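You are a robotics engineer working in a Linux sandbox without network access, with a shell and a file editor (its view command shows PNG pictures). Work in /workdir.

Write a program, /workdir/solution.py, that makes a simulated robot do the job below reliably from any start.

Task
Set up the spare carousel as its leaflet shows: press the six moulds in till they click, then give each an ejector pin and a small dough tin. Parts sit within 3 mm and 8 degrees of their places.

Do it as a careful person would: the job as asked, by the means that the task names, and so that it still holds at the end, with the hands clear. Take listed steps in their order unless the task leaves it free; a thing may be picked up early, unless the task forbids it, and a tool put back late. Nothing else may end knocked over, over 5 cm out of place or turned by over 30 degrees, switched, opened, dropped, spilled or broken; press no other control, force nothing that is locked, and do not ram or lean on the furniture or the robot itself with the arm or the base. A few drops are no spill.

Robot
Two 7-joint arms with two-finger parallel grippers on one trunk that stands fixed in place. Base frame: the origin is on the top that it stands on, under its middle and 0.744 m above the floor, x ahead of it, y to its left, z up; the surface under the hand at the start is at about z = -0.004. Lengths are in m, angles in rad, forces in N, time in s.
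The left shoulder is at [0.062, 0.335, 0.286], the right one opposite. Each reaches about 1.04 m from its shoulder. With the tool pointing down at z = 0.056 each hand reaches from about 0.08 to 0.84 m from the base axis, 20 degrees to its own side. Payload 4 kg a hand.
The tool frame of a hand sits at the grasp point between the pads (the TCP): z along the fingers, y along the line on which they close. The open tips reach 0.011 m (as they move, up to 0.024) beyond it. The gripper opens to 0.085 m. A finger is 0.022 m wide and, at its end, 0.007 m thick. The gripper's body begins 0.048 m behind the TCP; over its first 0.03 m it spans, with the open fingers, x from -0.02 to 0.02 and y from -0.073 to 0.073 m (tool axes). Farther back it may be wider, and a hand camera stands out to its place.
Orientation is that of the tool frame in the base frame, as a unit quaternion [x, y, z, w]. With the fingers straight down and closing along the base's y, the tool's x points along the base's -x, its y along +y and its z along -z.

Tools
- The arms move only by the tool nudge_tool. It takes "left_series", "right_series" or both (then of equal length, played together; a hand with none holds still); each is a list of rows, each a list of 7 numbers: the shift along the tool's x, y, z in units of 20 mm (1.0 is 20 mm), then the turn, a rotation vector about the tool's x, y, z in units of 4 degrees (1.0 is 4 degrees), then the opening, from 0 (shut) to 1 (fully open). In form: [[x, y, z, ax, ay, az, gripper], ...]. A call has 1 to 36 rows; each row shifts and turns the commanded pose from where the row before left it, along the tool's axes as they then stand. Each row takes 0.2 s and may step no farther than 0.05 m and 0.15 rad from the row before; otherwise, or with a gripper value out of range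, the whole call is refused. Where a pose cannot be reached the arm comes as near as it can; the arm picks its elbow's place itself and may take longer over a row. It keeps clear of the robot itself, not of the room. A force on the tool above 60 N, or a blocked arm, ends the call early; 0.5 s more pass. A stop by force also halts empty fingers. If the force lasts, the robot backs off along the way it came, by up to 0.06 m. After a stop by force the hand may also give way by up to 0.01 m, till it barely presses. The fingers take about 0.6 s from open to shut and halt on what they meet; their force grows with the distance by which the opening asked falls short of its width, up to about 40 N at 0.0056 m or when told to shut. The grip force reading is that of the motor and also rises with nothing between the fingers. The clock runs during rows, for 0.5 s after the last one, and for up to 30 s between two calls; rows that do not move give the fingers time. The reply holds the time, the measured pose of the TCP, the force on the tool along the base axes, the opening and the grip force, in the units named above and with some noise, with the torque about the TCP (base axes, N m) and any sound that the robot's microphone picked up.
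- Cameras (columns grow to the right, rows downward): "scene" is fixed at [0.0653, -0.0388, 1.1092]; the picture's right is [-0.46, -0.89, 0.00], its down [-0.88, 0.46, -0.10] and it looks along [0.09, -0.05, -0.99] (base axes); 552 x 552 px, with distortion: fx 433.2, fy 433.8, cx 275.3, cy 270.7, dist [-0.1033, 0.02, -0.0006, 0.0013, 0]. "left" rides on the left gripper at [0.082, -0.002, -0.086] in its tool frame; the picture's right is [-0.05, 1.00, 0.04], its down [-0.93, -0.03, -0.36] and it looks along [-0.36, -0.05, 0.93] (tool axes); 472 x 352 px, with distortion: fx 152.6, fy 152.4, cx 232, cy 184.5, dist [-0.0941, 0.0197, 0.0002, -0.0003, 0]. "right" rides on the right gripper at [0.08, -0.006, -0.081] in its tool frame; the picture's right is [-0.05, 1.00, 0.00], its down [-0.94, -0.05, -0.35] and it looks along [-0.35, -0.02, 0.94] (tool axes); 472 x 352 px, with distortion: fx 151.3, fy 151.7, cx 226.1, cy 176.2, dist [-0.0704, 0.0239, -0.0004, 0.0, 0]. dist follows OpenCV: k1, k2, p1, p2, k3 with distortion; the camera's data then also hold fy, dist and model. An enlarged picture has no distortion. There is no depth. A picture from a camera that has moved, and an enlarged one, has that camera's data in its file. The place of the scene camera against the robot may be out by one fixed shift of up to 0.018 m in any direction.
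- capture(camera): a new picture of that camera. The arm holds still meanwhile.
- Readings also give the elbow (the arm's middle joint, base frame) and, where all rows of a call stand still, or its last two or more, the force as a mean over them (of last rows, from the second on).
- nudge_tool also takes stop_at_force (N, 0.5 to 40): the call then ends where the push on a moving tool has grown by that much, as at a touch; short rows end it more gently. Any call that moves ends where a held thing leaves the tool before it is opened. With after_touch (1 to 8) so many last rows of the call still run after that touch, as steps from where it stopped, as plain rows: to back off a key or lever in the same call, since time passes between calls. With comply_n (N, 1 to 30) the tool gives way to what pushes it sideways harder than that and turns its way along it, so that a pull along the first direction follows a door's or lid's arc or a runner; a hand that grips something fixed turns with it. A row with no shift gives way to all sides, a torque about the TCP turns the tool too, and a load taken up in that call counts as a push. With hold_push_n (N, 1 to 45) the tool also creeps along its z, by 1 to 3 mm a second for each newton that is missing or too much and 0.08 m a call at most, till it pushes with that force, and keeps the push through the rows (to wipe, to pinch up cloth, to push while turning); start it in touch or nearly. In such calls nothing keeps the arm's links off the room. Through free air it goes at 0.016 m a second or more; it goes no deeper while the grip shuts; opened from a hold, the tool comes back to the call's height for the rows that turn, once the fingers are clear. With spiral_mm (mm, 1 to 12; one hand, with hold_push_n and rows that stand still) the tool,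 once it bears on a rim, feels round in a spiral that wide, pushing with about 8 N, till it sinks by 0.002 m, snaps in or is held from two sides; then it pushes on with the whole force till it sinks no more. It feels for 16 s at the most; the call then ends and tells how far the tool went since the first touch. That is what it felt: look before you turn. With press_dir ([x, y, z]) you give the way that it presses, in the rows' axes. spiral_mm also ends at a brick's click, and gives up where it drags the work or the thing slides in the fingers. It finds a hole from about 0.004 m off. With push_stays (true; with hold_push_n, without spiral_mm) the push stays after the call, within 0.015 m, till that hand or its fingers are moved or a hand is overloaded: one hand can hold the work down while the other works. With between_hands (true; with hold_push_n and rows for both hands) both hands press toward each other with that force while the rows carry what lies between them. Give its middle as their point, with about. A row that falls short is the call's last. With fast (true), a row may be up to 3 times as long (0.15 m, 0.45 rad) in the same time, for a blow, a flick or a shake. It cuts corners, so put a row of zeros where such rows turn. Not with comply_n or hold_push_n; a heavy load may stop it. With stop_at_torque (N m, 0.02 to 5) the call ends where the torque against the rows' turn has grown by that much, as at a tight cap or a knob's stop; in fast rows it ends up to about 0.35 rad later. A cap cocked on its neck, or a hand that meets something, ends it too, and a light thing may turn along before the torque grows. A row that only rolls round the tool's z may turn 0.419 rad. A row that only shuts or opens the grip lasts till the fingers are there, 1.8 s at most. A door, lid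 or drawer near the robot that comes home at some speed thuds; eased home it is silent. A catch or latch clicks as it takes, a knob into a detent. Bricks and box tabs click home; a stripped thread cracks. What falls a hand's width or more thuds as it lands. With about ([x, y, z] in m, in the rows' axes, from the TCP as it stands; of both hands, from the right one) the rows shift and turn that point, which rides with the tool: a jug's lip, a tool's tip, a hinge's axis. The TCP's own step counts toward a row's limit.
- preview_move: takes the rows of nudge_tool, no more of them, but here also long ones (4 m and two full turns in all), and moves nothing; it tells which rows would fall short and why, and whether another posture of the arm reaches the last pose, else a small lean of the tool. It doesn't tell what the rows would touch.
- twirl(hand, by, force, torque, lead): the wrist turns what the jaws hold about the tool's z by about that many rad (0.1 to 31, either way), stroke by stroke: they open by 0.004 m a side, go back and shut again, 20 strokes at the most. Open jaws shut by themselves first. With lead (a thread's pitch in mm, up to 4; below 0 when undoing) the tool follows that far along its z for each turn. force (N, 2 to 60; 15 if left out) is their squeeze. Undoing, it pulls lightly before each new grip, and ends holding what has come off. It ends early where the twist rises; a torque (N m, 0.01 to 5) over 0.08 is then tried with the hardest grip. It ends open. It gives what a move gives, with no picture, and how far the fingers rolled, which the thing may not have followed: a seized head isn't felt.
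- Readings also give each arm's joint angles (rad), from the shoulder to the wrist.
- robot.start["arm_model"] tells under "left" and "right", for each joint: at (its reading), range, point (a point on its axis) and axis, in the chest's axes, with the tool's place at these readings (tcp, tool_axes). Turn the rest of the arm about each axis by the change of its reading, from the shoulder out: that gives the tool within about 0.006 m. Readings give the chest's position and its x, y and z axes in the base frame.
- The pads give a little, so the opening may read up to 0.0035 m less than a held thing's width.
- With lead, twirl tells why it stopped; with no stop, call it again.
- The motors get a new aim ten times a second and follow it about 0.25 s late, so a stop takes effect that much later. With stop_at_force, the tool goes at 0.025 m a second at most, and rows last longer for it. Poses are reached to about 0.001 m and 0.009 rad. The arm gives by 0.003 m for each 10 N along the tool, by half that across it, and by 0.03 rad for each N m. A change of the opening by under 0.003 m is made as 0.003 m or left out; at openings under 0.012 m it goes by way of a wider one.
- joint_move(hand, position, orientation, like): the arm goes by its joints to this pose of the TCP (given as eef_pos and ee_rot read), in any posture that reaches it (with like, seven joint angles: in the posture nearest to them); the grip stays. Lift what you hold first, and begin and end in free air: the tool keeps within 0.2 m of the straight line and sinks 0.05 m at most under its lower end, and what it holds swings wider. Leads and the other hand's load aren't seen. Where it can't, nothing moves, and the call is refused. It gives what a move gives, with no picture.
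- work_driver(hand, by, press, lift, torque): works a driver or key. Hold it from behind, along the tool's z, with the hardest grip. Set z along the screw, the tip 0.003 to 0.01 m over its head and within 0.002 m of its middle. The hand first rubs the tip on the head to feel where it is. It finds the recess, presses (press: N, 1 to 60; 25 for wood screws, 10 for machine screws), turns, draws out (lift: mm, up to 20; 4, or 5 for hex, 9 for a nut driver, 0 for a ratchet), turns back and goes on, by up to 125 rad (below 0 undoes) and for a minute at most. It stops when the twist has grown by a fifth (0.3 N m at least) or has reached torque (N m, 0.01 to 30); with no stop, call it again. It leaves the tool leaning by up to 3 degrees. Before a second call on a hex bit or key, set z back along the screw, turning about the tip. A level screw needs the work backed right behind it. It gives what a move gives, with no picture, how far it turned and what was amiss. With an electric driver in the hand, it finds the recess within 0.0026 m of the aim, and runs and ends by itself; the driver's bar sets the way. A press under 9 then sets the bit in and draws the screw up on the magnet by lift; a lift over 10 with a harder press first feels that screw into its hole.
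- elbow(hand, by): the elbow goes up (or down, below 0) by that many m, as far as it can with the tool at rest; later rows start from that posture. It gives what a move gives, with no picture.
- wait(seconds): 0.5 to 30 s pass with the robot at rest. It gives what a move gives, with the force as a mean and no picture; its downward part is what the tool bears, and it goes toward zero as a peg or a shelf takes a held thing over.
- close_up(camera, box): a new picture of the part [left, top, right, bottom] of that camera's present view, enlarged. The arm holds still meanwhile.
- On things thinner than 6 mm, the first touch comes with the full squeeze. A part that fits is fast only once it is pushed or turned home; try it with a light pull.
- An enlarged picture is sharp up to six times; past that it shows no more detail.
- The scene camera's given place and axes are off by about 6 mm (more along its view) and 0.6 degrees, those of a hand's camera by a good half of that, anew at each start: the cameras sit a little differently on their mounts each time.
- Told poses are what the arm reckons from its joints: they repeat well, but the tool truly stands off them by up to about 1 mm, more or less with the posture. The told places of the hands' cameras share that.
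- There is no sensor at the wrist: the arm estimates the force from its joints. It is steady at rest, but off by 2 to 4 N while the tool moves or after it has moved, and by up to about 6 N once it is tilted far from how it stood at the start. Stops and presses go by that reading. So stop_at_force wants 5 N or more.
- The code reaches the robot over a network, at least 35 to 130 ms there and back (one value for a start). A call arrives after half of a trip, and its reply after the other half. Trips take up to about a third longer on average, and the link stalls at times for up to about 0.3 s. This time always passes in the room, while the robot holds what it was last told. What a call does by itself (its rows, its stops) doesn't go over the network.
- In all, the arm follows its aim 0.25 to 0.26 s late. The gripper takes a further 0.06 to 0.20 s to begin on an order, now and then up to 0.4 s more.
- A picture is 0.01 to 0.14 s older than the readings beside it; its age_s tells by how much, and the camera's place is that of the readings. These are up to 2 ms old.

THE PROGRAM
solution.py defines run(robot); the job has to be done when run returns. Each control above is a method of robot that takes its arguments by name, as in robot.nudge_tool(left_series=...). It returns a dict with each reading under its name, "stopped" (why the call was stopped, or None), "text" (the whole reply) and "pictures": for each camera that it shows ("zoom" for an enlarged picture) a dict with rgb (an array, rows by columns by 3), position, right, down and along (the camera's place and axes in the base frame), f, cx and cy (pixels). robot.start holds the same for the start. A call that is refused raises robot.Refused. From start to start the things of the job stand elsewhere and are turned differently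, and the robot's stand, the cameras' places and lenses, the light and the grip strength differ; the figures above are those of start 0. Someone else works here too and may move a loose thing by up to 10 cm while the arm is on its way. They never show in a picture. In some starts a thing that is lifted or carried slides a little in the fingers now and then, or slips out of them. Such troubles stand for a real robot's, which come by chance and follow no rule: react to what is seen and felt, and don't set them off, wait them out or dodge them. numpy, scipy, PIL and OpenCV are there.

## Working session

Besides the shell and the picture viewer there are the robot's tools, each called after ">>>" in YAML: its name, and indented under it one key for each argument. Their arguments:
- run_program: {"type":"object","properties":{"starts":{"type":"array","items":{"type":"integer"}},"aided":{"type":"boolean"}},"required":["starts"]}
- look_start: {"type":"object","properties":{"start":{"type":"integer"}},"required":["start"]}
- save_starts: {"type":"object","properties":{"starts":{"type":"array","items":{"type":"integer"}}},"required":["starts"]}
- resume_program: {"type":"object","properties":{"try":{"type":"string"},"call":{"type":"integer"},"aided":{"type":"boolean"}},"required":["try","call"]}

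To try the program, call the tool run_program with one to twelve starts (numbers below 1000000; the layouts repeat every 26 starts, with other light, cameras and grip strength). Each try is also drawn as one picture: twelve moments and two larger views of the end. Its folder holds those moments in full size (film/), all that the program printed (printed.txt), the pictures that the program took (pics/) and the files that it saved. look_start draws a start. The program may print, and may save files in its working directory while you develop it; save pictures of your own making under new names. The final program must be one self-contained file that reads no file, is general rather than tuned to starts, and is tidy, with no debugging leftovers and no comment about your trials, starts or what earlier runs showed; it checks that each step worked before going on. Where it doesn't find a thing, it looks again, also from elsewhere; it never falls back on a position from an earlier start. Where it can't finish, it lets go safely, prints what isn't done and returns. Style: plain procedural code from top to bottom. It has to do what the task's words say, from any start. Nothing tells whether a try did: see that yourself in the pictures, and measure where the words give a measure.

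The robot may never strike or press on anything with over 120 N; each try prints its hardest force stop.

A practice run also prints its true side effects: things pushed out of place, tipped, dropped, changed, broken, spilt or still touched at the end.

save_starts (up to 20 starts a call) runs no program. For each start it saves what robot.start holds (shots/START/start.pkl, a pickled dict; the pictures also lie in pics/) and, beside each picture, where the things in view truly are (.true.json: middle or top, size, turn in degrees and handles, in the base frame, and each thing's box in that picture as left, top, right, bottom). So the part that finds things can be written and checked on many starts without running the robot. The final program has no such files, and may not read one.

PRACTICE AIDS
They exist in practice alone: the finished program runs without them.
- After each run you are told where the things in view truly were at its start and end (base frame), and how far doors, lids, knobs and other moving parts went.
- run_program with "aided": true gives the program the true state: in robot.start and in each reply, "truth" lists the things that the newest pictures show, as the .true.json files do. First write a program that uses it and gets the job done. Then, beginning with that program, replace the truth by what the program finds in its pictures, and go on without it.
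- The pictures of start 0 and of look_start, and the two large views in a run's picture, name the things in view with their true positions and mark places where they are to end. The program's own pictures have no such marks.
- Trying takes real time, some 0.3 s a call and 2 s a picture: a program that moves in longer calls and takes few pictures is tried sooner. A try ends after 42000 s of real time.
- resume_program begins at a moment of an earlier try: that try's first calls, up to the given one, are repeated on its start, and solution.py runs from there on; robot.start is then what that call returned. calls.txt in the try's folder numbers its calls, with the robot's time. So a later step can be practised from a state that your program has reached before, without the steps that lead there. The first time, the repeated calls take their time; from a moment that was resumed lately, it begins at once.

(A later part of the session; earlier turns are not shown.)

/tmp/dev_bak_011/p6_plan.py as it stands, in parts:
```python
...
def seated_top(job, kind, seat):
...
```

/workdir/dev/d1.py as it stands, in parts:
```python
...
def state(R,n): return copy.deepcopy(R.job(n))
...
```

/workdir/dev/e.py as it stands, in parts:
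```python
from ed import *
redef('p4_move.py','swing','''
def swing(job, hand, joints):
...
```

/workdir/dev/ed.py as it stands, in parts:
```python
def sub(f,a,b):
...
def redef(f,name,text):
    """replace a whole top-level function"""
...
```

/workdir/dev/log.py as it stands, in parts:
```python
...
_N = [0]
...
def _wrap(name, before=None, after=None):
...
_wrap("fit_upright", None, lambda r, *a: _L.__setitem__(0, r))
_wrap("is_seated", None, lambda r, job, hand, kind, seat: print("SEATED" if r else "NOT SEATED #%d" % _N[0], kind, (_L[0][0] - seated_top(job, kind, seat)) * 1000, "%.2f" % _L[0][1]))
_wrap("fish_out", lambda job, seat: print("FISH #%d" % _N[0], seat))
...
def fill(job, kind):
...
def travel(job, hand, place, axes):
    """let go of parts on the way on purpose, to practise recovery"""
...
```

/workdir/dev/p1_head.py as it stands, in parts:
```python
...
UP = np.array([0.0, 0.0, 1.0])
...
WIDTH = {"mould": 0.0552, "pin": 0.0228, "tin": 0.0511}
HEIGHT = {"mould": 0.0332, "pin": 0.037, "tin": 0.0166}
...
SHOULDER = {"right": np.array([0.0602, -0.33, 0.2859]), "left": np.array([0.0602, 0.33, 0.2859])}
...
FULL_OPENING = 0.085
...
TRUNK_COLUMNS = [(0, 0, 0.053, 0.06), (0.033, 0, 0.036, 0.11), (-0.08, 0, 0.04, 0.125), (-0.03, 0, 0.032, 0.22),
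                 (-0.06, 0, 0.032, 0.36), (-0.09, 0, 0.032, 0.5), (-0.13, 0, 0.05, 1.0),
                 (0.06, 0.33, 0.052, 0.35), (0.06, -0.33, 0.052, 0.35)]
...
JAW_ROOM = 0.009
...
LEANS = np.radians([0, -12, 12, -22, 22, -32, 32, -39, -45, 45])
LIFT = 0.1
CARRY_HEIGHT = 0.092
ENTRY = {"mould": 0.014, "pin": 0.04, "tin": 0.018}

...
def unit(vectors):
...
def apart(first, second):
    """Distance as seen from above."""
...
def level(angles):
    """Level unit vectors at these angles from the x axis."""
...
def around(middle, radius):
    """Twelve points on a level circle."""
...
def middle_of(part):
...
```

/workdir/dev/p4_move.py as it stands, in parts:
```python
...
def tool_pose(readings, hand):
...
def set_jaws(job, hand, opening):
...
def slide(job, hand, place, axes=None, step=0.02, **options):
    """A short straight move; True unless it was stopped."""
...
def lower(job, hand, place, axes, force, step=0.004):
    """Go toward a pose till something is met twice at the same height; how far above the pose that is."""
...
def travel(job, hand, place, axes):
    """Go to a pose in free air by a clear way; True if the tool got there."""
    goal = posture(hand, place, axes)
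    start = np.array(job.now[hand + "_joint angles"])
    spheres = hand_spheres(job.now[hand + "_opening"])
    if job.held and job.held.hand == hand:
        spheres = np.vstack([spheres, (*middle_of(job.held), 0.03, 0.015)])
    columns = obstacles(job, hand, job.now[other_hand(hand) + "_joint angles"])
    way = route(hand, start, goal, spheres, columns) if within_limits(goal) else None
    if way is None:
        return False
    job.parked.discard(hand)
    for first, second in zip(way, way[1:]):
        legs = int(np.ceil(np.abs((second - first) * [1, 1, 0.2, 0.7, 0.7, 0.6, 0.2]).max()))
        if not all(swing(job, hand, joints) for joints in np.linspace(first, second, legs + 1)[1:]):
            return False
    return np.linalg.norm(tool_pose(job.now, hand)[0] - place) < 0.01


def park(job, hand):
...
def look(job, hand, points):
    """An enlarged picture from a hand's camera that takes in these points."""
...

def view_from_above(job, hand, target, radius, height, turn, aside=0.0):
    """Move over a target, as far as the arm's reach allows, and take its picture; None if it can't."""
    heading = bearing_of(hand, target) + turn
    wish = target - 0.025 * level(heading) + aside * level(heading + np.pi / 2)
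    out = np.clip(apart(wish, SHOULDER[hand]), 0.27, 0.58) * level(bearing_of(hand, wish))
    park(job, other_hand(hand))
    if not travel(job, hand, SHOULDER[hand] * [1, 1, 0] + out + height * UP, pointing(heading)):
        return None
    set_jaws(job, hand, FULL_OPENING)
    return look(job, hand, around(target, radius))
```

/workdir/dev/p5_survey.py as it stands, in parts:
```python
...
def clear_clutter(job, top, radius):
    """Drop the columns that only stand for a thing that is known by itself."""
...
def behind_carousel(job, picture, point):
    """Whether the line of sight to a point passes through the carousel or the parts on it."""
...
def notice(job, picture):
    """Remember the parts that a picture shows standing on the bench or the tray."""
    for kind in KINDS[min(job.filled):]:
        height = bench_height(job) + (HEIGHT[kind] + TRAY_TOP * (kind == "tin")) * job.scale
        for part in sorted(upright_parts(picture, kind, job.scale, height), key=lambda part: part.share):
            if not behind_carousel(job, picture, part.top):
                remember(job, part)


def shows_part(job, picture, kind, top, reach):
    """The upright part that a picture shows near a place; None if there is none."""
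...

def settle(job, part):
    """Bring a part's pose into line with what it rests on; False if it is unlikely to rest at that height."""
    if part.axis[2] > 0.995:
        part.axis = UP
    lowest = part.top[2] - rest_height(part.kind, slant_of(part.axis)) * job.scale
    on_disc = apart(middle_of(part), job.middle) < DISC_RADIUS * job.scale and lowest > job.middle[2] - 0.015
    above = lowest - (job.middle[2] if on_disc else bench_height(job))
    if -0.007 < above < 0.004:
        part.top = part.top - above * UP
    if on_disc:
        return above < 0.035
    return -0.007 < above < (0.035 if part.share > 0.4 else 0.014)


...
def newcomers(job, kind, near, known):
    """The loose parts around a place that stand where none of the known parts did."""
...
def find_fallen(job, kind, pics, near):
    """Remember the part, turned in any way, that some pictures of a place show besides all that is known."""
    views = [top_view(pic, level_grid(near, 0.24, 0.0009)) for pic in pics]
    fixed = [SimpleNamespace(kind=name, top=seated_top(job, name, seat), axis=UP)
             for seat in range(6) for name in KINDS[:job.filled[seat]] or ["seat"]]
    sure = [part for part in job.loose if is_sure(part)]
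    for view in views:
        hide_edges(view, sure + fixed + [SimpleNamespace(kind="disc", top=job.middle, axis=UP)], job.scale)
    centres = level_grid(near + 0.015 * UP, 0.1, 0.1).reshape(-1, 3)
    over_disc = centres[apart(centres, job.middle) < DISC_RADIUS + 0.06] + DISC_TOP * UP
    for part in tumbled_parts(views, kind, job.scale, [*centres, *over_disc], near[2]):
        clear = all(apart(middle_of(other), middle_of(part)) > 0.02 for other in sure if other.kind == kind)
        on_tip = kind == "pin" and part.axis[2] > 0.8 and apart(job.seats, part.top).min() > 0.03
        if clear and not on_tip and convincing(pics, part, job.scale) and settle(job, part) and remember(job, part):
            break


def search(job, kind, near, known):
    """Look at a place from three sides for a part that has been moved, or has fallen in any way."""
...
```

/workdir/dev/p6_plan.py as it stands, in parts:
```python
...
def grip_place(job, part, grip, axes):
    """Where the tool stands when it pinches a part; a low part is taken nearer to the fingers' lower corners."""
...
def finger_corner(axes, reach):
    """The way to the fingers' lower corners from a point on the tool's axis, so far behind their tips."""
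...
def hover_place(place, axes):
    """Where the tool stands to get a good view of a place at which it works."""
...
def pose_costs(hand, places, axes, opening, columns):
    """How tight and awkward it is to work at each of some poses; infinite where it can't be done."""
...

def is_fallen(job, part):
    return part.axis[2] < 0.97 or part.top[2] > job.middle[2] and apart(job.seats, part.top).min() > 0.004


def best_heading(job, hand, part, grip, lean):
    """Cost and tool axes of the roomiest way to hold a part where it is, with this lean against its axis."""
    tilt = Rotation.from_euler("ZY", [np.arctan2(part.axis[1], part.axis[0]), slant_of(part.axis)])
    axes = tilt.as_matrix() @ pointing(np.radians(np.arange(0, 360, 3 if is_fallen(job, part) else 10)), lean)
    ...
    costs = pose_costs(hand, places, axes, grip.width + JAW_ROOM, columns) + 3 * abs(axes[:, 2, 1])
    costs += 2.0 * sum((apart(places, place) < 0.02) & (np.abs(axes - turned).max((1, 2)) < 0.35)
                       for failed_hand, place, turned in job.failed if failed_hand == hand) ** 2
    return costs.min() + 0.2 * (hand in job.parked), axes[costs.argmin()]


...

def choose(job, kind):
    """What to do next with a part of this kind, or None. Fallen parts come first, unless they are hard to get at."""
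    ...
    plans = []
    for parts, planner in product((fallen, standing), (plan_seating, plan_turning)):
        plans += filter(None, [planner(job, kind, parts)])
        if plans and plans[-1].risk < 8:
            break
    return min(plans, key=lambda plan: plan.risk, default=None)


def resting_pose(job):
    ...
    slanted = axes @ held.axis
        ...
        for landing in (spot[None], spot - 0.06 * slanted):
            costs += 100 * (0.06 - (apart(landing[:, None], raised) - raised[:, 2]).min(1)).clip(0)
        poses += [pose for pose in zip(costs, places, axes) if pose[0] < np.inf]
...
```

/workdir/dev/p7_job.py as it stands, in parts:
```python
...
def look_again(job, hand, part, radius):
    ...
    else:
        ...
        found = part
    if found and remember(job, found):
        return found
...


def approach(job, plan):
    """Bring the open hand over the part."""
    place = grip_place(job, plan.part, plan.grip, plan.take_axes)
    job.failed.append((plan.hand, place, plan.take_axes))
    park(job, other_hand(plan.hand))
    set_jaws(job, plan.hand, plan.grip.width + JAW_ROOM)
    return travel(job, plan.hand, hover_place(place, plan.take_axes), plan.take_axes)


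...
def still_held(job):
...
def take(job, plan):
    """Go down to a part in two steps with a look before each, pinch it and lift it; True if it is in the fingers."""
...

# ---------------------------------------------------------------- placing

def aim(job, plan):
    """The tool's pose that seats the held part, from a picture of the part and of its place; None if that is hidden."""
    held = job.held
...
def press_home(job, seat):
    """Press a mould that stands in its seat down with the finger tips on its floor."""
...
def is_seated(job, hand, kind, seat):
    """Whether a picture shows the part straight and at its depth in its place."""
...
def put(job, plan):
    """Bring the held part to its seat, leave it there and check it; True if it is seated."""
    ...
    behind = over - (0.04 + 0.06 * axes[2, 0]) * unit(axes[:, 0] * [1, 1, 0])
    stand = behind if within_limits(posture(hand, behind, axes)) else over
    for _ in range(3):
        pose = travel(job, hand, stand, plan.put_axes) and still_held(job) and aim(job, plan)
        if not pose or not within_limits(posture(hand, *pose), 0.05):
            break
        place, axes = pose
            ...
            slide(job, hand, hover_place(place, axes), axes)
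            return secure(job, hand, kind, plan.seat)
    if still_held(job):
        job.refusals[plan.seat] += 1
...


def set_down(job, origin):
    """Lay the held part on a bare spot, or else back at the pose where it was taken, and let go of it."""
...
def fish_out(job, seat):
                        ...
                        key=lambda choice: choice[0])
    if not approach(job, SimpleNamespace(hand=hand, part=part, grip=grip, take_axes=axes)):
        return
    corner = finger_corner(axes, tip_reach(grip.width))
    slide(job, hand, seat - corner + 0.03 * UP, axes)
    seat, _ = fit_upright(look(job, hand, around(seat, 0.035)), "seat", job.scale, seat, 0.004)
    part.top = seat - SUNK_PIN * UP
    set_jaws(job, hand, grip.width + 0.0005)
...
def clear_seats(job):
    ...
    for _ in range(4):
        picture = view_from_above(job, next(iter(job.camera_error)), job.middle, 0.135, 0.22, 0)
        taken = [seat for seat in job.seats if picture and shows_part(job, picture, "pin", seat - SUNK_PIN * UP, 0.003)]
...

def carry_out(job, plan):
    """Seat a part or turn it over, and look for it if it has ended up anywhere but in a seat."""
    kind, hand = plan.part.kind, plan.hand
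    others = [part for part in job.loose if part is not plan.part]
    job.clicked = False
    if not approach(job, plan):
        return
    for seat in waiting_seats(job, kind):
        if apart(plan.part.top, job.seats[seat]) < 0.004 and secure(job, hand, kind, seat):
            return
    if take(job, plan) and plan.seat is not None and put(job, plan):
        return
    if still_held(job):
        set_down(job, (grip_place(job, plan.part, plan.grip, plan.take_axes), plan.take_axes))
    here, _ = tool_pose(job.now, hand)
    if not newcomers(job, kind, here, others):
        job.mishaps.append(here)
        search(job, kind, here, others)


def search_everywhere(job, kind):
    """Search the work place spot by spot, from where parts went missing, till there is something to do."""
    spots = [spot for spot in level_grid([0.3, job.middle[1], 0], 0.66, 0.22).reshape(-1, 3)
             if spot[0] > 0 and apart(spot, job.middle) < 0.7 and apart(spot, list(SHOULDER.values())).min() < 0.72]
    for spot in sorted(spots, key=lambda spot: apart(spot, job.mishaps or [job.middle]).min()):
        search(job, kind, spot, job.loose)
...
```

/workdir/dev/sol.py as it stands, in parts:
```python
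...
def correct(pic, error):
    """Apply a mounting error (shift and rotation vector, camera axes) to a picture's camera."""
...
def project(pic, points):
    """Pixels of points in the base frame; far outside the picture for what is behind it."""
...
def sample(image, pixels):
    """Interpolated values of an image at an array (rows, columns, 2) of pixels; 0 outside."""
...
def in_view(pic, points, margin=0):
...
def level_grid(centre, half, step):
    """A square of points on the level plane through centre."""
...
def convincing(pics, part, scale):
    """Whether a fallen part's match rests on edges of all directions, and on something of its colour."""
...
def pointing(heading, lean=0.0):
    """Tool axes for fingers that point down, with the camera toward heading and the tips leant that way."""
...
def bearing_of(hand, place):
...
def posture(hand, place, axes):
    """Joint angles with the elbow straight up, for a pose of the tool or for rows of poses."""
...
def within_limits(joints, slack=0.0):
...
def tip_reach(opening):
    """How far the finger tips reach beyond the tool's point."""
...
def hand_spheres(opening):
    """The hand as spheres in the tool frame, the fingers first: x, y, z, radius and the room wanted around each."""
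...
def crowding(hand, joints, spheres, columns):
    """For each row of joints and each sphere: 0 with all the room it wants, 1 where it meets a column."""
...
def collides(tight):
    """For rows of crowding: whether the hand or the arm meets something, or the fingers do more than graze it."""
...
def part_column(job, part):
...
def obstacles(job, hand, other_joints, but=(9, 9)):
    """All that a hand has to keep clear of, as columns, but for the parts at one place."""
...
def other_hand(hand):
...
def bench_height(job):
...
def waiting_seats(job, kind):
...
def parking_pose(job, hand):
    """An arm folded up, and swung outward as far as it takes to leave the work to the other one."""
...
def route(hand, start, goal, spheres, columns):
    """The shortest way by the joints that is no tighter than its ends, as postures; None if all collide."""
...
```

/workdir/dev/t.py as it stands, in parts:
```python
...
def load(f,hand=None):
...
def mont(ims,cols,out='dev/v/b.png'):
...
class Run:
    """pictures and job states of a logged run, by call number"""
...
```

View /workdir/dev/v/b.png

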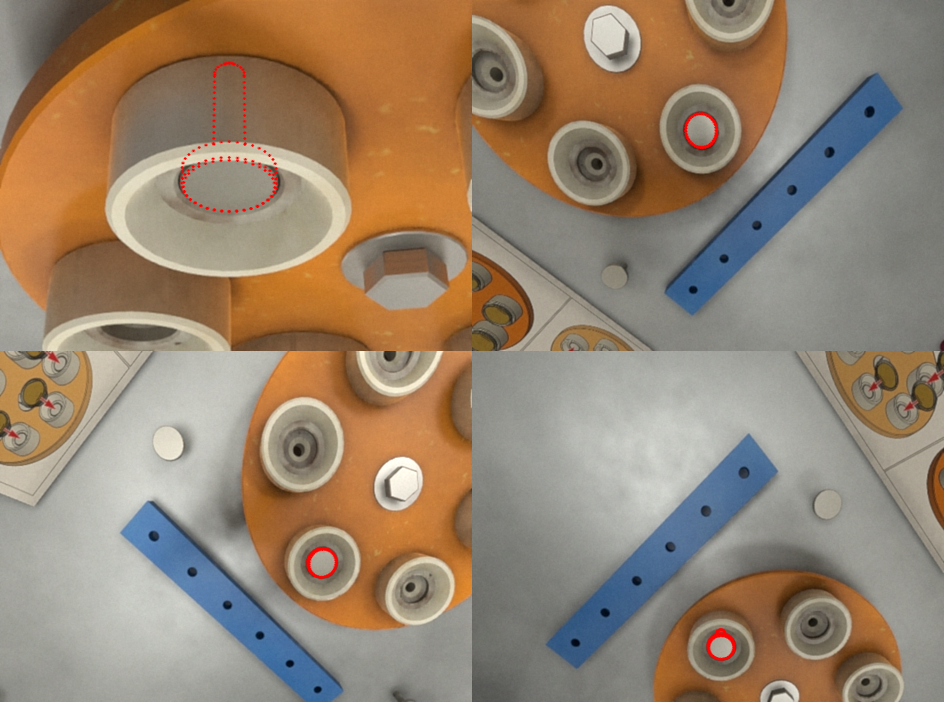

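```bash
cd /workdir/dev && python3 - <<'E'
from ed import *
# A: goals
sub('p4_move.py','''    spheres = hand_spheres(job.now[hand + "_opening"])
    if job.held and job.held.hand == hand:
        spheres = np.vstack([spheres, (*middle_of(job.held), 0.03, 0.015)])
    columns = obstacles(job, hand, job.now[other_hand(hand) + "_joint angles"])
    way = route(hand, start, goal, spheres, columns) if within_limits(goal) else None
''','''    spheres = hand_spheres(job.now[hand + "_opening"])
    columns = obstacles(job, hand, job.now[other_hand(hand) + "_joint angles"])
    if not within_limits(goal) or collides(crowding(hand, goal, spheres, columns) - 0.05)[0]:
        return False
    if job.held and job.held.hand == hand:
        spheres = np.vstack([spheres, (*middle_of(job.held), 0.03, 0.015)])
    way = route(hand, start, goal, spheres, columns)
''')
redef('p4_move.py','view_from_above','''
def view_from_above(job, hand, target, radius, height, turn, aside=0.0):
    """Move over a target, as far as reach and room allow, and take its picture; None if that can't be done."""
    park(job, other_hand(hand))
    heading = bearing_of(hand, target) + turn
    wish = target - 0.025 * level(heading) + aside * level(heading + np.pi / 2)
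    out = np.clip(apart(wish, SHOULDER[hand]), 0.27, 0.58) * level(bearing_of(hand, wish))
    places = level_grid(SHOULDER[hand] * [1, 1, 0] + out + height * UP, 0.18, 0.02).reshape(-1, 3)
    places = places[abs(apart(places, SHOULDER[hand]) - 0.425) < 0.156]
    columns = obstacles(job, hand, job.now[other_hand(hand) + "_joint angles"])
    spheres = hand_spheres(FULL_OPENING) + [0, 0, 0, 0.01, 0.02]
    tight = crowding(hand, posture(hand, places, pointing(heading)), spheres, columns).max(1)
    if not travel(job, hand, places[np.argmin(apart(places, wish) + tight ** 4)], pointing(heading)):
        return None
    set_jaws(job, hand, FULL_OPENING)
    return look(job, hand, around(target, radius))
''')
sub('p7_job.py','''    stand = behind if within_limits(posture(hand, behind, axes)) else over
    for _ in range(3):
        pose = travel(job, hand, stand, plan.put_axes) and still_held(job) and aim(job, plan)
''','''    for _ in range(3):
        arrived = any(still_held(job) and travel(job, hand, stand, plan.put_axes) for stand in (behind, over))
        pose = arrived and still_held(job) and aim(job, plan)
''')
# B: buried
redef('p5_survey.py','remember','''
def is_buried(job, part):
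    """Whether something else stands where a part seems to be."""
    middle, columns = middle_of(part), np.vstack([job.clutter, TRUNK_COLUMNS])
    gaps = apart(columns, middle) - columns[:, 2]
    return np.sum((gaps < 0.009) & (columns[:, 3] > middle[2] + 0.045)) > 1 or gaps.min() < -0.004


def remember(job, part):
    """Enter a part in the list of loose parts, unless it is only a detail of another one; True if it is entered."""
    near = [other for other in job.loose
            if apart(middle_of(other), middle_of(part)) < 0.4 * (WIDTH[other.kind] + WIDTH[part.kind])]
    outdone = [other for other in near if other.kind not in (part.kind, "pin")
               and (part.kind == "pin" or other.share > part.share)]
    if outdone or sum(apart(place, part.top) < 0.006 for place in job.missed) > 1:
        return False
    job.loose = [other for other in job.loose if not any(other is old for old in near)] + [part]
    clear_clutter(job, part.top, WIDTH[part.kind] * job.scale / 2)
    return True
''')
sub('p5_survey.py','if not behind_carousel(job, picture, part.top):','if not behind_carousel(job, picture, part.top) and not is_buried(job, part):')
sub('p5_survey.py','''        if clear and not on_tip and convincing(pics, part, job.scale) and settle(job, part) and remember(job, part):
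            break''','''        if not clear or on_tip or is_buried(job, part) and (kind == "pin" or part.share < 0.45):
            continue
        if convincing(pics, part, job.scale) and settle(job, part) and remember(job, part):
            break''')
# C: counting
sub('p5_survey.py','''    for seat in waiting_seats(job, kind):
        parts = list(filter(None, (shows_part(job, pic, kind, seated_top(job, kind, seat), 0.002) for pic in pics)))
        if len(parts) > 1:
            remember(job, max(parts, key=lambda part: part.share))
    if len(pics) > 1 and not newcomers(job, kind, near, known):
''','''    seated = [seat for seat in waiting_seats(job, kind) if sum(is_seated(job, pic, kind, seat) for pic in pics) > 1]
    for seat in seated:
        secure(job, kind, seat)
    if len(pics) > 1 and not seated and not newcomers(job, kind, near, known):
''')
redef('p7_job.py','is_seated','')
sub('p5_survey.py','''def settle(job, part):''','''def is_seated(job, picture, kind, seat):
    """Whether a picture shows a part straight and at its depth in its place."""
    top = seated_top(job, kind, seat)
    part = shows_part(job, picture, kind, top, 0.005)
    return part is not None and apart(part.top, top) < (0.0035 if kind == "pin" else 0.0022)


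def settle(job, part):''')
redef('p7_job.py','secure','''
def secure(job, kind, seat):
    """Count a part that is in its place; a mould that hasn't clicked is pressed first."""
    if kind == "mould" and not job.clicked:
        press_home(job, seat)
        if not job.clicked:
            print("A mould was pressed down with full force, but no click was heard.")
    job.clicked = False
    job.filled[seat] += 1
    job.loose = [part for part in job.loose if apart(part.top, job.seats[seat]) > 0.012]
''')
sub('p7_job.py','''            return secure(job, hand, kind, plan.seat)
''','''            ring = around(seated_top(job, kind, plan.seat), 0.042)
            return job.clicked or is_seated(job, look(job, hand, ring), kind, plan.seat)
''')
redef('p7_job.py','carry_out','''
def carry_out(job, plan):
    """Seat a part or move it to where it is better taken, and look for it if it ends up anywhere but in a seat."""
    kind, hand = plan.part.kind, plan.hand
    others = [part for part in job.loose if part is not plan.part]
    job.clicked = False
    if not approach(job, plan):
        return
    if plan.grip is None:
        drag(job, plan)
    elif take(job, plan) and plan.seat is not None and put(job, plan):
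        secure(job, kind, plan.seat)
        return
    refused = still_held(job) and plan.seat is not None
    if still_held(job):
        set_down(job, (plan.place, plan.take_axes))
    here, _ = tool_pose(job.now, hand)
    if not newcomers(job, kind, here, others):
        job.mishaps.append(here)
        search(job, kind, here, others)
    elif sum(apart(place, plan.place) < 0.04 for _, place, _ in job.failed) == 2:
        search(job, kind, here, job.loose)
    if refused:
        search(job, kind, job.seats[plan.seat], job.loose)
''')
redef('p7_job.py','approach','''
def approach(job, plan):
    """Bring the hand over the part. The pose counts as failed till it has given a grip."""
    job.failed.append((plan.hand, plan.place, plan.take_axes))
    park(job, other_hand(plan.hand))
    set_jaws(job, plan.hand, plan.grip.width + JAW_ROOM if plan.grip else 0)
    return travel(job, plan.hand, hover_place(plan.place, plan.take_axes), plan.take_axes)
''')
sub('p7_job.py','''

# ---------------------------------------------------------------- placing
''','''

def drag(job, plan):
    """Draw a part into the open, with the shut fingers bearing lightly on its top."""
    hand, axes = plan.hand, plan.take_axes
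    job.loose = [other for other in job.loose if other is not plan.part]
    if all(lower(job, hand, plan.place + above * UP, axes, 5, 0.003) + above < 0.013 for above in (0.01, -0.015)):
        end = tool_pose(job.now, hand)[0] - DRAG * unit(axes[:, 2] * [1, 1, 0])
        slide(job, hand, end, axes, 0.004, hold_push_n=7, press_dir=(-UP @ axes).tolist())
    slide(job, hand, hover_place(tool_pose(job.now, hand)[0], axes) + 0.02 * UP, axes, 0.01)


# ---------------------------------------------------------------- placing
''')
sub('p7_job.py','''    if not approach(job, SimpleNamespace(hand=hand, part=part, grip=grip, take_axes=axes)):
        return
    corner = finger_corner(axes, tip_reach(grip.width))
''','''    corner = finger_corner(axes, tip_reach(grip.width))
    if not approach(job, SimpleNamespace(hand=hand, grip=grip, place=seat - corner, take_axes=axes)):
        return
''')
sub('p1_head.py','LIFT = 0.1\n','LIFT = 0.1\nDRAG = 0.06\n')
sub('p6_plan.py','''def choose(job, kind):''','''def plan_dragging(job, kind, parts):
    """The part, hand and tool pose with which to draw a part that no grip reaches into the open; or None."""
    headings, leans = np.array(list(product(np.radians(np.arange(0, 360, 10)), (0.3, 0.6, 0.9)))).T
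    axes, ways, plans = pointing(headings, leans), -level(headings), []
    for part, hand in product(parts, job.camera_error):
        *middle, radius, top = part_column(job, part)
        columns = obstacles(job, hand, posture(other_hand(hand), *parking_pose(job, other_hand(hand))), part.top)
        places = [*middle, top] + 0.2 * WIDTH[kind] * ways - finger_corner(axes, tip_reach(0))
        costs = 12 + failure_costs(job, hand, places, axes)
        for way in (0, DRAG / 2, DRAG):
            room = room_around([*middle, top] + way * ways, columns[columns[:, 3] > top - HEIGHT[kind] / 2])
            costs += pose_costs(hand, places + way * ways, axes, 0, columns) + 100 * (radius + 0.02 - room).clip(0)
        if part.share > 0.42 and (kind == "mould" or part.axis[2] < 0.5) and costs.min() < np.inf:
            plans.append(SimpleNamespace(hand=hand, part=part, seat=None, risk=costs.min(), grip=None,
                                         place=places[costs.argmin()], take_axes=axes[costs.argmin()]))
    return min(plans, key=lambda plan: plan.risk, default=None)


def choose(job, kind):''')
sub('p6_plan.py','''    for parts, planner in product((fallen, standing), (plan_seating, plan_turning)):
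        plans += filter(None, [planner(job, kind, parts)])
        if plans and plans[-1].risk < 8:
            break
    return min(plans, key=lambda plan: plan.risk, default=None)
''','''    for parts, planner in product((fallen, standing), (plan_seating, plan_turning, plan_dragging)):
        plans += filter(None, [planner(job, kind, parts)])
        if plans and plans[-1].risk < 8:
            break
    plan = min(plans, key=lambda plan: plan.risk, default=None)
    if plan and plan.grip:
        plan.place = grip_place(job, plan.part, plan.grip, plan.take_axes)
    return plan
''')
sub('p6_plan.py','''    costs += 2.0 * sum((apart(places, place) < 0.02) & (np.abs(axes - turned).max((1, 2)) < 0.35)
                       for failed_hand, place, turned in job.failed if failed_hand == hand) ** 2
''','''    costs += failure_costs(job, hand, places, axes)
''')
sub('p6_plan.py','''def is_fallen(job, part):''','''def failure_costs(job, hand, places, axes):
    """A cost for each of some poses that grows with every time that such a pose has failed."""
    return 2.0 * sum((apart(places, place) < 0.02) & (np.abs(axes - turned).max((1, 2)) < 0.35)
                     for failed_hand, place, turned in job.failed if failed_hand == hand) ** 2


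def room_around(points, columns):
    return (apart(points[:, None], columns) - columns[:, 2]).min(1)


def is_fallen(job, part):''')
sub('p6_plan.py','''(0.06 - (apart(landing[:, None], raised) - raised[:, 2]).min(1))''','''(0.06 - room_around(landing, raised))''')
sub('log.py','''_wrap("is_seated", None, lambda r, job, hand, kind, seat: print(''','''_wrap("secure", None, lambda r, job, kind, seat: _Q and print("COUNTED #%d" % _N[0], kind, seat))
_Q = []
_wrap("search", lambda *a: _Q.append(1), lambda *a: _Q.clear())
_wrap("drag", lambda job, plan: print("DRAG #%d" % _N[0]))
_wrap("is_seated", None, lambda r, job, hand, kind, seat: _Q or print(''')
E
cat > x2.py <<'E'
def experiment(job):
    search(job,"mould",np.array([0.55,0.25,0]),job.loose)
    fill(job,"mould")
E
cd .. && ls shots | tr '\n' ' '
```

```text
0 1 10 104 11 111 12 120 13 14 15 16 17 18 19 2 20 21 22 23 24 25 26 29 3 33 36 4 42 49 5 52 55 59 6 62 68 7 75 78 8 81 85 88 9 94 
```

>>> save_starts:
  starts: [30]

```text
shots/30: start.pkl, pics/000_scene.true.json, pics/000_right.true.json, pics/000_left.true.json
```

```bash
cd /workdir && python3 dev/res.py 021_start30 279 dev/x2.py && python3 -c "import solution"; sed -n 277,281p runs/021_start30/calls.txt
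```

```text
277 462.0 s close_up
278 467.5 s joint_move
279 467.6 s close_up
280 500.7 s joint_move
281 503.8 s joint_move
```

>>> resume_program:
  try: "021_start30"
  call: 279

```text
start 30: the program ran to its end; ended at 2736 s after 705 calls; force stops 0; side effects: none; picture: runs/023_start30/film.png
truly, at the start (base frame, m): steel ejector pin middle [0.201, -0.171, 0.016], turned 148.0 degrees; small dough tin middle [0.245, -0.293, 0.009], turned 90.0 degrees; steel ejector pin middle [0.223, 0.053, 0.016], turned 34.0 degrees; small dough tin middle [0.297, -0.406, 0.009], turned 36.0 degrees; steel ejector pin middle [0.439, 0.066, 0.016], turned -4.0 degrees; small dough tin middle [0.312, -0.288, 0.009], turned 47.0 degrees; steel ejector pin middle [0.097, -0.117, 0.016], turned -75.0 degrees; small dough tin middle [0.364, -0.328, 0.009], turned 105.0 degrees; steel ejector pin middle [0.12, 0.0, 0.016], turned 127.0 degrees; small dough tin middle [0.397, -0.233, 0.009], turned -24.0 degrees; steel ejector pin middle [0.476, 0.077, 0.016], turned -83.0 degrees; small dough tin middle [0.429, -0.304, 0.009], turned -21.0 degrees; small nylon mould middle [0.508, 0.272, 0.014], turned 60.0 degrees; small nylon mould middle [0.167, 0.273, 0.014], turned -65.0 degrees; small nylon mould middle [0.256, 0.227, 0.014], turned -166.0 degrees; small nylon mould middle [0.36, 0.255, 0.014], turned -125.0 degrees
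truly, at the end (base frame, m): steel ejector pin middle [0.201, -0.171, 0.016], turned 148.0 degrees; small dough tin middle [0.245, -0.293, 0.009], turned 90.0 degrees; steel ejector pin middle [0.223, 0.053, 0.016], turned 34.0 degrees; small dough tin middle [0.297, -0.406, 0.009], turned 36.0 degrees; steel ejector pin middle [0.439, 0.066, 0.016], turned -4.0 degrees; small dough tin middle [0.312, -0.288, 0.009], turned 47.0 degrees; steel ejector pin middle [0.097, -0.117, 0.016], turned -75.0 degrees; small dough tin middle [0.364, -0.328, 0.009], turned 105.0 degrees; steel ejector pin middle [0.12, 0.0, 0.016], turned 127.0 degrees; small dough tin middle [0.397, -0.233, 0.009], turned -24.0 degrees; steel ejector pin middle [0.476, 0.077, 0.016], turned -83.0 degrees; small dough tin middle [0.429, -0.304, 0.009], turned -21.0 degrees; small nylon mould middle [0.407, 0.003, 0.052], turned -142.0 degrees; small nylon mould middle [0.419, -0.082, 0.052], turned -60.0 degrees; small nylon mould middle [0.261, -0.017, 0.052], turned -175.0 degrees; small nylon mould middle [0.328, 0.035, 0.052], turned -135.0 degrees
 0.0016 0.0773] F[-1.9, 2.0, 16.7] op 58.0/45 q3 -0.03 
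   #977 2728 l nudge n1 d[-0.4 -0.   2.5] g45.0  -> [0.408  0.0016 0.0772] F[-2.8, 3.1, 20.6] op 58.0/45 q3 -0.03 
   #978 2728 l nudge n1 d[-0.6 -0.1  2.5] g45.0  -> [0.408  0.0017 0.0772] F[-3.5, 2.9, 26.0] op 58.0/45 q3 -0.03 
   #979 2729 l nudge n1 d[-0.7  0.   2.5] g45.0  -> [0.408  0.0017 0.0771] F[-4.4, 3.8, 29.7] op 58.0/45 q3 -0.03 
   #980 2730 l nudge n1 d[-0.9 -0.   2.5] g45.0  -> [0.4076 0.0023 0.076 ] F[-2.7, 3.0, 33.1] op 58.0/45 q3 -0.03 ['heard: snap']
   #981 2732 l nudge n7 d[  2.9   0.2 -17.5] g45.0  -> [0.4077 0.0022 0.076 ] F[0.5, -1.0, 0.2] op 58.0/45 q3 -0.03 
   #982 2733 l nudge n2 d[0. 0. 0.] g66.0  -> [0.4068 0.0017 0.0759] F[0.6, -1.4, -0.8] op 66.8/0 q3 -0.03 
   #983 2734 l nudge n2 d[ -0.3  -0.1 -39. ] g66.0  -> [0.4072 0.0019 0.1151] F[0.9, -1.3, -4.0] op 66.8/0 q3 -0.03 
   #984 2736 l nudge n4 d[-12.3  -0.9 -60.8] g66.0  -> [0.3985 0.0099 0.1758] F[0.3, -0.6, -2.7] op 66.8/0 q3 -0.02 
END #984
=================================================================================================================================================================================================================================================================================================================================================================================================================================================================================================================================================================================================================================================================================================================================================================================================================================================================================================================================================================================================================================================================================================================================================================================================================================================================================================================================================================================================================================================================================================================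===========================================
```

```bash
cd /workdir && ls runs | tail -2; d=$(ls -d runs/*_start30 | tail -1); cut -c1-200 $d/printed.txt | head -40; python3 dev/ev2.py $(basename $d | cut -c1-3) | cut -c1-250
```

```text
021_start59
023_start30
SEARCH #279 mould [0.55 0.25 0.  ]
   #280 478 l jm [0.5547 0.2745 0.24  ] q [0.11 0.5  0.   1.41 0.   1.23 1.65] -> [0.5543 0.2748 0.2398] F[1.8, 1.6, -2.0] op 84.8/0 q3 -0.04 
   #281 look
   #282 483 l jm [0.5053 0.254  0.24  ] q [ 0.17  0.4   0.    1.58 -0.    1.16 -0.01] -> [0.5051 0.2543 0.24  ] F[1.9, 0.9, -1.7] op 84.8/0 q3 0.02 
   #283 look
   #284 489 l jm [0.5267 0.2252 0.24  ] q [ 0.22  0.46  0.    1.49 -0.    1.2  -1.66] -> [0.5269 0.2254 0.24  ] F[0.3, 0.1, -2.3] op 84.8/0 q3 0.04 
   #285 look
  TUMBLED 59.5s 0.51 [597. 210.  -1.] [ 0.   -0.08 -1.  ] 0.51 [597. 209.  -1.] [ 0.01 -0.11 -0.99]
FOUND #285 mould 596,209(0.51 ax[ 0.   -0.08 -1.  ])
PLAN #285 mould [0, 1, 1, 1, 1, 1] left [ 0.5969  0.2098 -0.0013] [ 0.   -0.08 -1.  ] seat None tilt 52 lean -133 cost 21.67 1.3s
   #286 520 l nudge n2 d[0. 0. 0.] g0.0  -> [0.5269 0.2254 0.24  ] F[0.2, 0.0, -2.5] op 0.0/36 q3 0.03 
   #287 533 l jm [0.5596 0.3133 0.1255] q [-0.47  0.79  0.    1.79 -1.08  1.08  2.49] -> [0.5595 0.3129 0.1252] F[1.8, -1.4, -1.0] op 0.0/36 q3 -0.03 
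DRAG #287
   #288 541 l nudge n35 d[  8.   -0.2 102.7] g0.0 {'stop_at_force': 5} -> [0.5882 0.2348 0.0673] F[1.6, -0.9, -0.9] op 0.0/36 q3 -0.10 
   #289 543 l nudge n9 d[-17.9   0.1  17.1] g0.0 {'stop_at_force': 5} -> [0.5885 0.2337 0.0551] F[1.1, -0.2, 0.5] op 0.0/36 q3 -0.11 ['stopped in row 7 (..force']
   #290 544 l nudge n5 d[-9.1 -0.1  8.6] g0.0 {'stop_at_force': 5} -> [0.5887 0.2336 0.0551] F[1.4, -0.3, 0.1] op 0.0/36 q3 -0.11 ['stopped in row 3 (..force']
   #291 547 l nudge n15 d[-37.3   0.1 -47. ] g0.0 {'hold_push_n': 7} -> [0.5698 0.2864 0.0537] F[4.5, -4.2, 7.6] op 0.0/35 q3 -0.08 
   #292 550 l nudge n13 d[  16.3   -0.2 -121.7] g0.0  -> [0.5392 0.3702 0.1387] F[2.5, 0.3, -3.0] op 0.0/36 q3 0.00 
SEARCH #292 mould [0.5392 0.3702 0.1387]
   #293 554 l jm [0.5378 0.3952 0.24  ] q [-0.14  0.46  0.    1.47  0.    1.2   1.65] -> [0.5379 0.3956 0.2402] F[1.9, 0.5, -1.8] op 0.0/36 q3 0.01 
   #294 556 l nudge n2 d[0. 0. 0.] g85.0  -> [0.5379 0.3956 0.2401] F[1.9, 0.5, -1.9] op 84.8/0 q3 0.01 
   #295 look
   #296 561 l jm [0.4943 0.3681 0.24  ] q [-0.09  0.36  0.    1.63  0.    1.15  0.  ] -> [0.4943 0.3683 0.24  ] F[2.8, -0.1, -1.7] op 84.8/0 q3 0.02 
   #297 look
   #298 567 l jm [0.542  0.3454 0.24  ] q [-0.03  0.46  0.    1.47 -0.    1.2  -1.65] -> [0.5418 0.3454 0.2399] F[0.4, 1.5, -1.6] op 84.8/0 q3 0.01 
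   #299 look
  TUMBLED 61.8s 0.60 [578. 266.  -4.] [-0.  0. -1.] 0.60 [577. 266.  -4.] [-0.01 -0.   -1.  ]
FOUND #299 mould 577,266(0.60 ax[-0.  0. -1.])
PLAN #299 mould [0, 1, 1, 1, 1, 1] left [ 0.5776  0.2663 -0.0033] [-0.  0. -1.] seat None tilt -30 lean 150 cost 0.22 1.0s
   #300 598 l nudge n2 d[0. 0. 0.] g66.0  -> [0.5418 0.3456 0.24  ] F[0.4, 1.5, -1.2] op 66.0/0 q3 0.01 
   #301 601 l jm [0.5608 0.309  0.1195] q [-0.27  0.64  0.    1.77 -0.74  0.82 -1.14] -> [0.5603 0.3093 0.1192] F[2.1, 0.2, -1.4] op 66.0/0 q3 0.00 
   #302 look
  AGAIN d [-0.0912  0.773   0.    ] [ 0.   -0.01 -1.  ] 0.65
   #303 604 l nudge n6 d[-12.8   0.1  55.6] g66.0  -> [0.5755 0.2731 0.0776] F[2.1, 1.0, -1.2] op 66.0/0 q3 -0.04 
   #304 606 l nudge n5 d[ 9.5 -0.5 15.6] g66.0 {'stop_at_force': 6} -> [0.5752 0.2734 0.059 ] F[1.6, 0.6, -1.8] op 66.0/0 q3 -0.05 
   #305 look
  AGAIN d [-0.6024  0.0265  0.    ] [-0.   -0.01 -1.  ] 0.56
   #306 608 l nudge n2 d[ 8.6 -0.7 14.3] g66.0  -> [0.5732 0.2737 0.0418] F[1.7, 0.4, -1.4] op 66.0/0 q3 -0.07 
   #307 609 l nudge n5 d[ 8.   1.  15.5] g66.0 {'stop_at_force': 6} -> [0.5752 0.2735 0.0248] F[1.2, 0.5, -1.7] op 66.0/0 q3 -0.09 
   #308 610 l nudge n2 d[0. 0. 0.] g45.0  -> [0.5751 0.2735 0.0249] F[0.7, 0.5, -1.0] op 58.0/45 q3 -0.09 

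== 023_start30 S#279 (0.51 597,210,-1 z-1.00)
  #285 mould L 596,209,-1 z-1.00 sN t52 l-133 c22: DRAG #287 S#292 (0.60 578,266,-4 z-1.00)
  #299 mould L 577,266,-3 z-1.00 sN t-30 l150 c0: rest 569,315 t60 z-0.01   !! REFUSED left jm [0.44   0.3193 0.37  ] q [-0.7  -0.16 -0.    2.33  1.86 -1.01 -1.15] it found no way ther S#319 (0.50 597,304,24 z-0.00)
  #329 mould L 597,303,25 z-0.00 sN t50 l140 c0: rest 578,369 t50 z-0.01 S#349 (0.48 595,379,25 z0.01)
  #359 mould L 594,378,25 z0.01 sN t50 l140 c0: rest 578,369 t50 z-0.01 S#376 (0.47 595,378,24 z0.01)
  #386 mould L 594,378,25 z0.01 sN t51 l140 c0: rest 578,369 t50 z-0.01 S#403 (0.47 595,378,24 z0.00)
  #413 mould L 594,378,25 z0.00 sN t50 l140 c0: rest 579,369 t50 z-0.01 S#431 (0.45 595,378,25 z0.01)
  #441 mould L 594,378,25 z0.01 sN t51 l140 c0: rest 578,369 t50 z-0.01 S#458 (0.47 594,378,24 z-0.01)
  #468 mould L 594,378,25 z-0.01 sN t49 l140 c0: rest 578,369 t50 z-0.00 S#486 (0.47 595,379,24 z0.02)
  #496 mould L 595,378,26 z0.02 sN t51 l140 c0: rest 578,369 t50 z-0.01 S#513 (0.48 595,379,25 z0.03)
  #523 mould L 595,378,26 z0.03 sN t51 l140 c0: rest 578,369 t50 z-0.02 S#540 (0.47 595,378,25 z0.02)
  #550 mould L 595,378,26 z0.02 sN t51 l140 c0: rest 578,369 t50 z-0.02 S#567 (0.48 595,379,25 z0.01)
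  #577 mould L 594,378,25 z0.01 sN t51 l140 c0: rest 578,369 t50 z-0.01 S#594 (0.47 595,379,25 z0.01)
  #604 mould L 595,378,25 z0.01 sN t51 l140 c0: rest 579,369 t50 z-0.01 S#621 (0.46 595,379,24 z0.01)
  #631 mould L 594,378,25 z0.01 sN t50 l140 c0: rest 578,369 t50 z-0.01 S#649 (0.47 594,378,24 z0.01)
  #659 mould L 594,378,25 z0.01 sN t51 l140 c0: rest 579,369 t50 z-0.01 S#677 (0.48 595,378,24 z0.01)
  #687 mould L 594,378,25 z0.01 sN t51 l140 c0: rest 578,369 t50 z-0.01 S#705 (0.46 594,379,24 z0.00)
  #715 mould L 594,378,25 z0.00 sN t50 l140 c0: rest 578,369 t50 z-0.01 S#733 (0.48 595,379,24 z0.01)
  #743 mould L 594,378,25 z0.01 sN t50 l140 c0: rest 578,369 t50 z-0.00 S#760 (0.48 595,379,24 z0.02)
  #770 mould L 595,379,26 z0.02 sN t51 l140 c0: SLIP#783 TF S#783
  #793 mould L 538,349,30 s0 t-0 l-0 c0: SLIP#804 TF S#804 (0.59 470,417,-5 z-1.00)
  #811 mould L 469,417,-2 z-1.00 sN t-31 l150 c0: rest 570,315 t60 z0.02   !! REFUSED left jm [0.4009 0.3201 0.37  ] q [-0.85 -0.24 -0.    2.38  1.94 -1.15 -1.13] it found no way ther   !! REFUSED left jm [0.5382 0.5124 0.4416] q [-0.53 -0.09  0.08  
  #844 mould L 593,297,25 z-0.01 sN t50 l140 c0: rest 577,369 t50 z0.00 S#864 (0.48 595,379,24 z0.01)
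  #874 mould L 594,378,25 z0.01 sN t50 l140 c0: rest 578,369 t50 z-0.01 S#891 (0.47 595,379,25 z0.01)
  #901 mould L 595,379,25 z0.01 sN t51 l140 c0: rest 578,369 t50 z-0.02 S#918 (0.48 595,378,25 z0.00)
  #928 mould L 594,378,25 z0.00 sN t50 l140 c0: rest 578,369 t50 z-0.01 SLIP#943 S#946
  #956 mould L 530,361,30 s0 t-0 l-0 c0: END #984
```

```bash
cd /workdir/dev && cat > bs.py <<'E'
from d1 import *
def runs():
    seen={}
    for d in sorted(glob.glob('/workdir/runs/0[12]*_start*')):
        if os.path.exists(d+'/states.pkl') and 'EXPLORED' in open(d+'/printed.txt').read() and int(d.split('/')[-1][:3])>=14: seen[int(d.split('start')[1])%26]=d.split('/')[-1]
    return [seen[k] for k in sorted(seen)]
def first(R):
    n=int([l for l in R.log if l.startswith('PLAN')][0].split()[1][1:]); job=state(R,n); job.refusals=[0]*6
    ns=[k for k in R.looks if k<n and (k+1 in R.looks or k-1 in R.looks)]
    pics=[correct(load(R.looks[k].file,R.looks[k].hand),job.camera_error.get(R.looks[k].hand,np.zeros(6))) for k in ns]
    return job,pics
def mosaic(job,pics,c,half=0.45,size=600):
    g=level_grid([*c[:2],bench_height(job)],half,2*half/(size-1)); im=np.zeros((size,size,3),np.uint8); best=np.full((size,size),9.)
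    for p in pics:
        d=np.where(in_view(p,g,2),apart(g,p.place),9); s=sample(p.rgb,project(p,g)); d[s.max(-1)<45]+=1; m=d<best; im[m]=s[m]; best[m]=d[m]
    return np.ascontiguousarray(im.transpose(1,0,2)[::-1,::-1,::-1]),lambda p:(int(size/2-(p[1]-c[1])*size/2/half),int(size/2-(p[0]-c[0])*size/2/half))
if __name__=='__main__':
    print(runs()); ims=[]
    for r in ('021_start30','021_start26','020_start50','021_start28','021_start59','020_start25'):
        job,pics=first(Run(r)); im,P=mosaic(job,pics,job.middle+[0,0.15,0],size=480)
        for b in job.bare: cv2.drawMarker(im,P(b),(0,255,0),0,8)
        ims.append(im[30:-30])
    mont(ims,3,'/workdir/dev/v/b.png')
E
python3 bs.py
```

```text
['021_start26', '014_start1', '021_start28', '014_start3', '021_start30', '021_start31', '021_start32', '021_start59', '016_start8', '016_start9', '014_start10', '021_start37', '014_start12', '021_start40', '020_start41', '016_start16', '015_start17', '015_start18', '015_start19', '015_start21', '020_start22', '020_start23', '020_start50', '020_start25']
```

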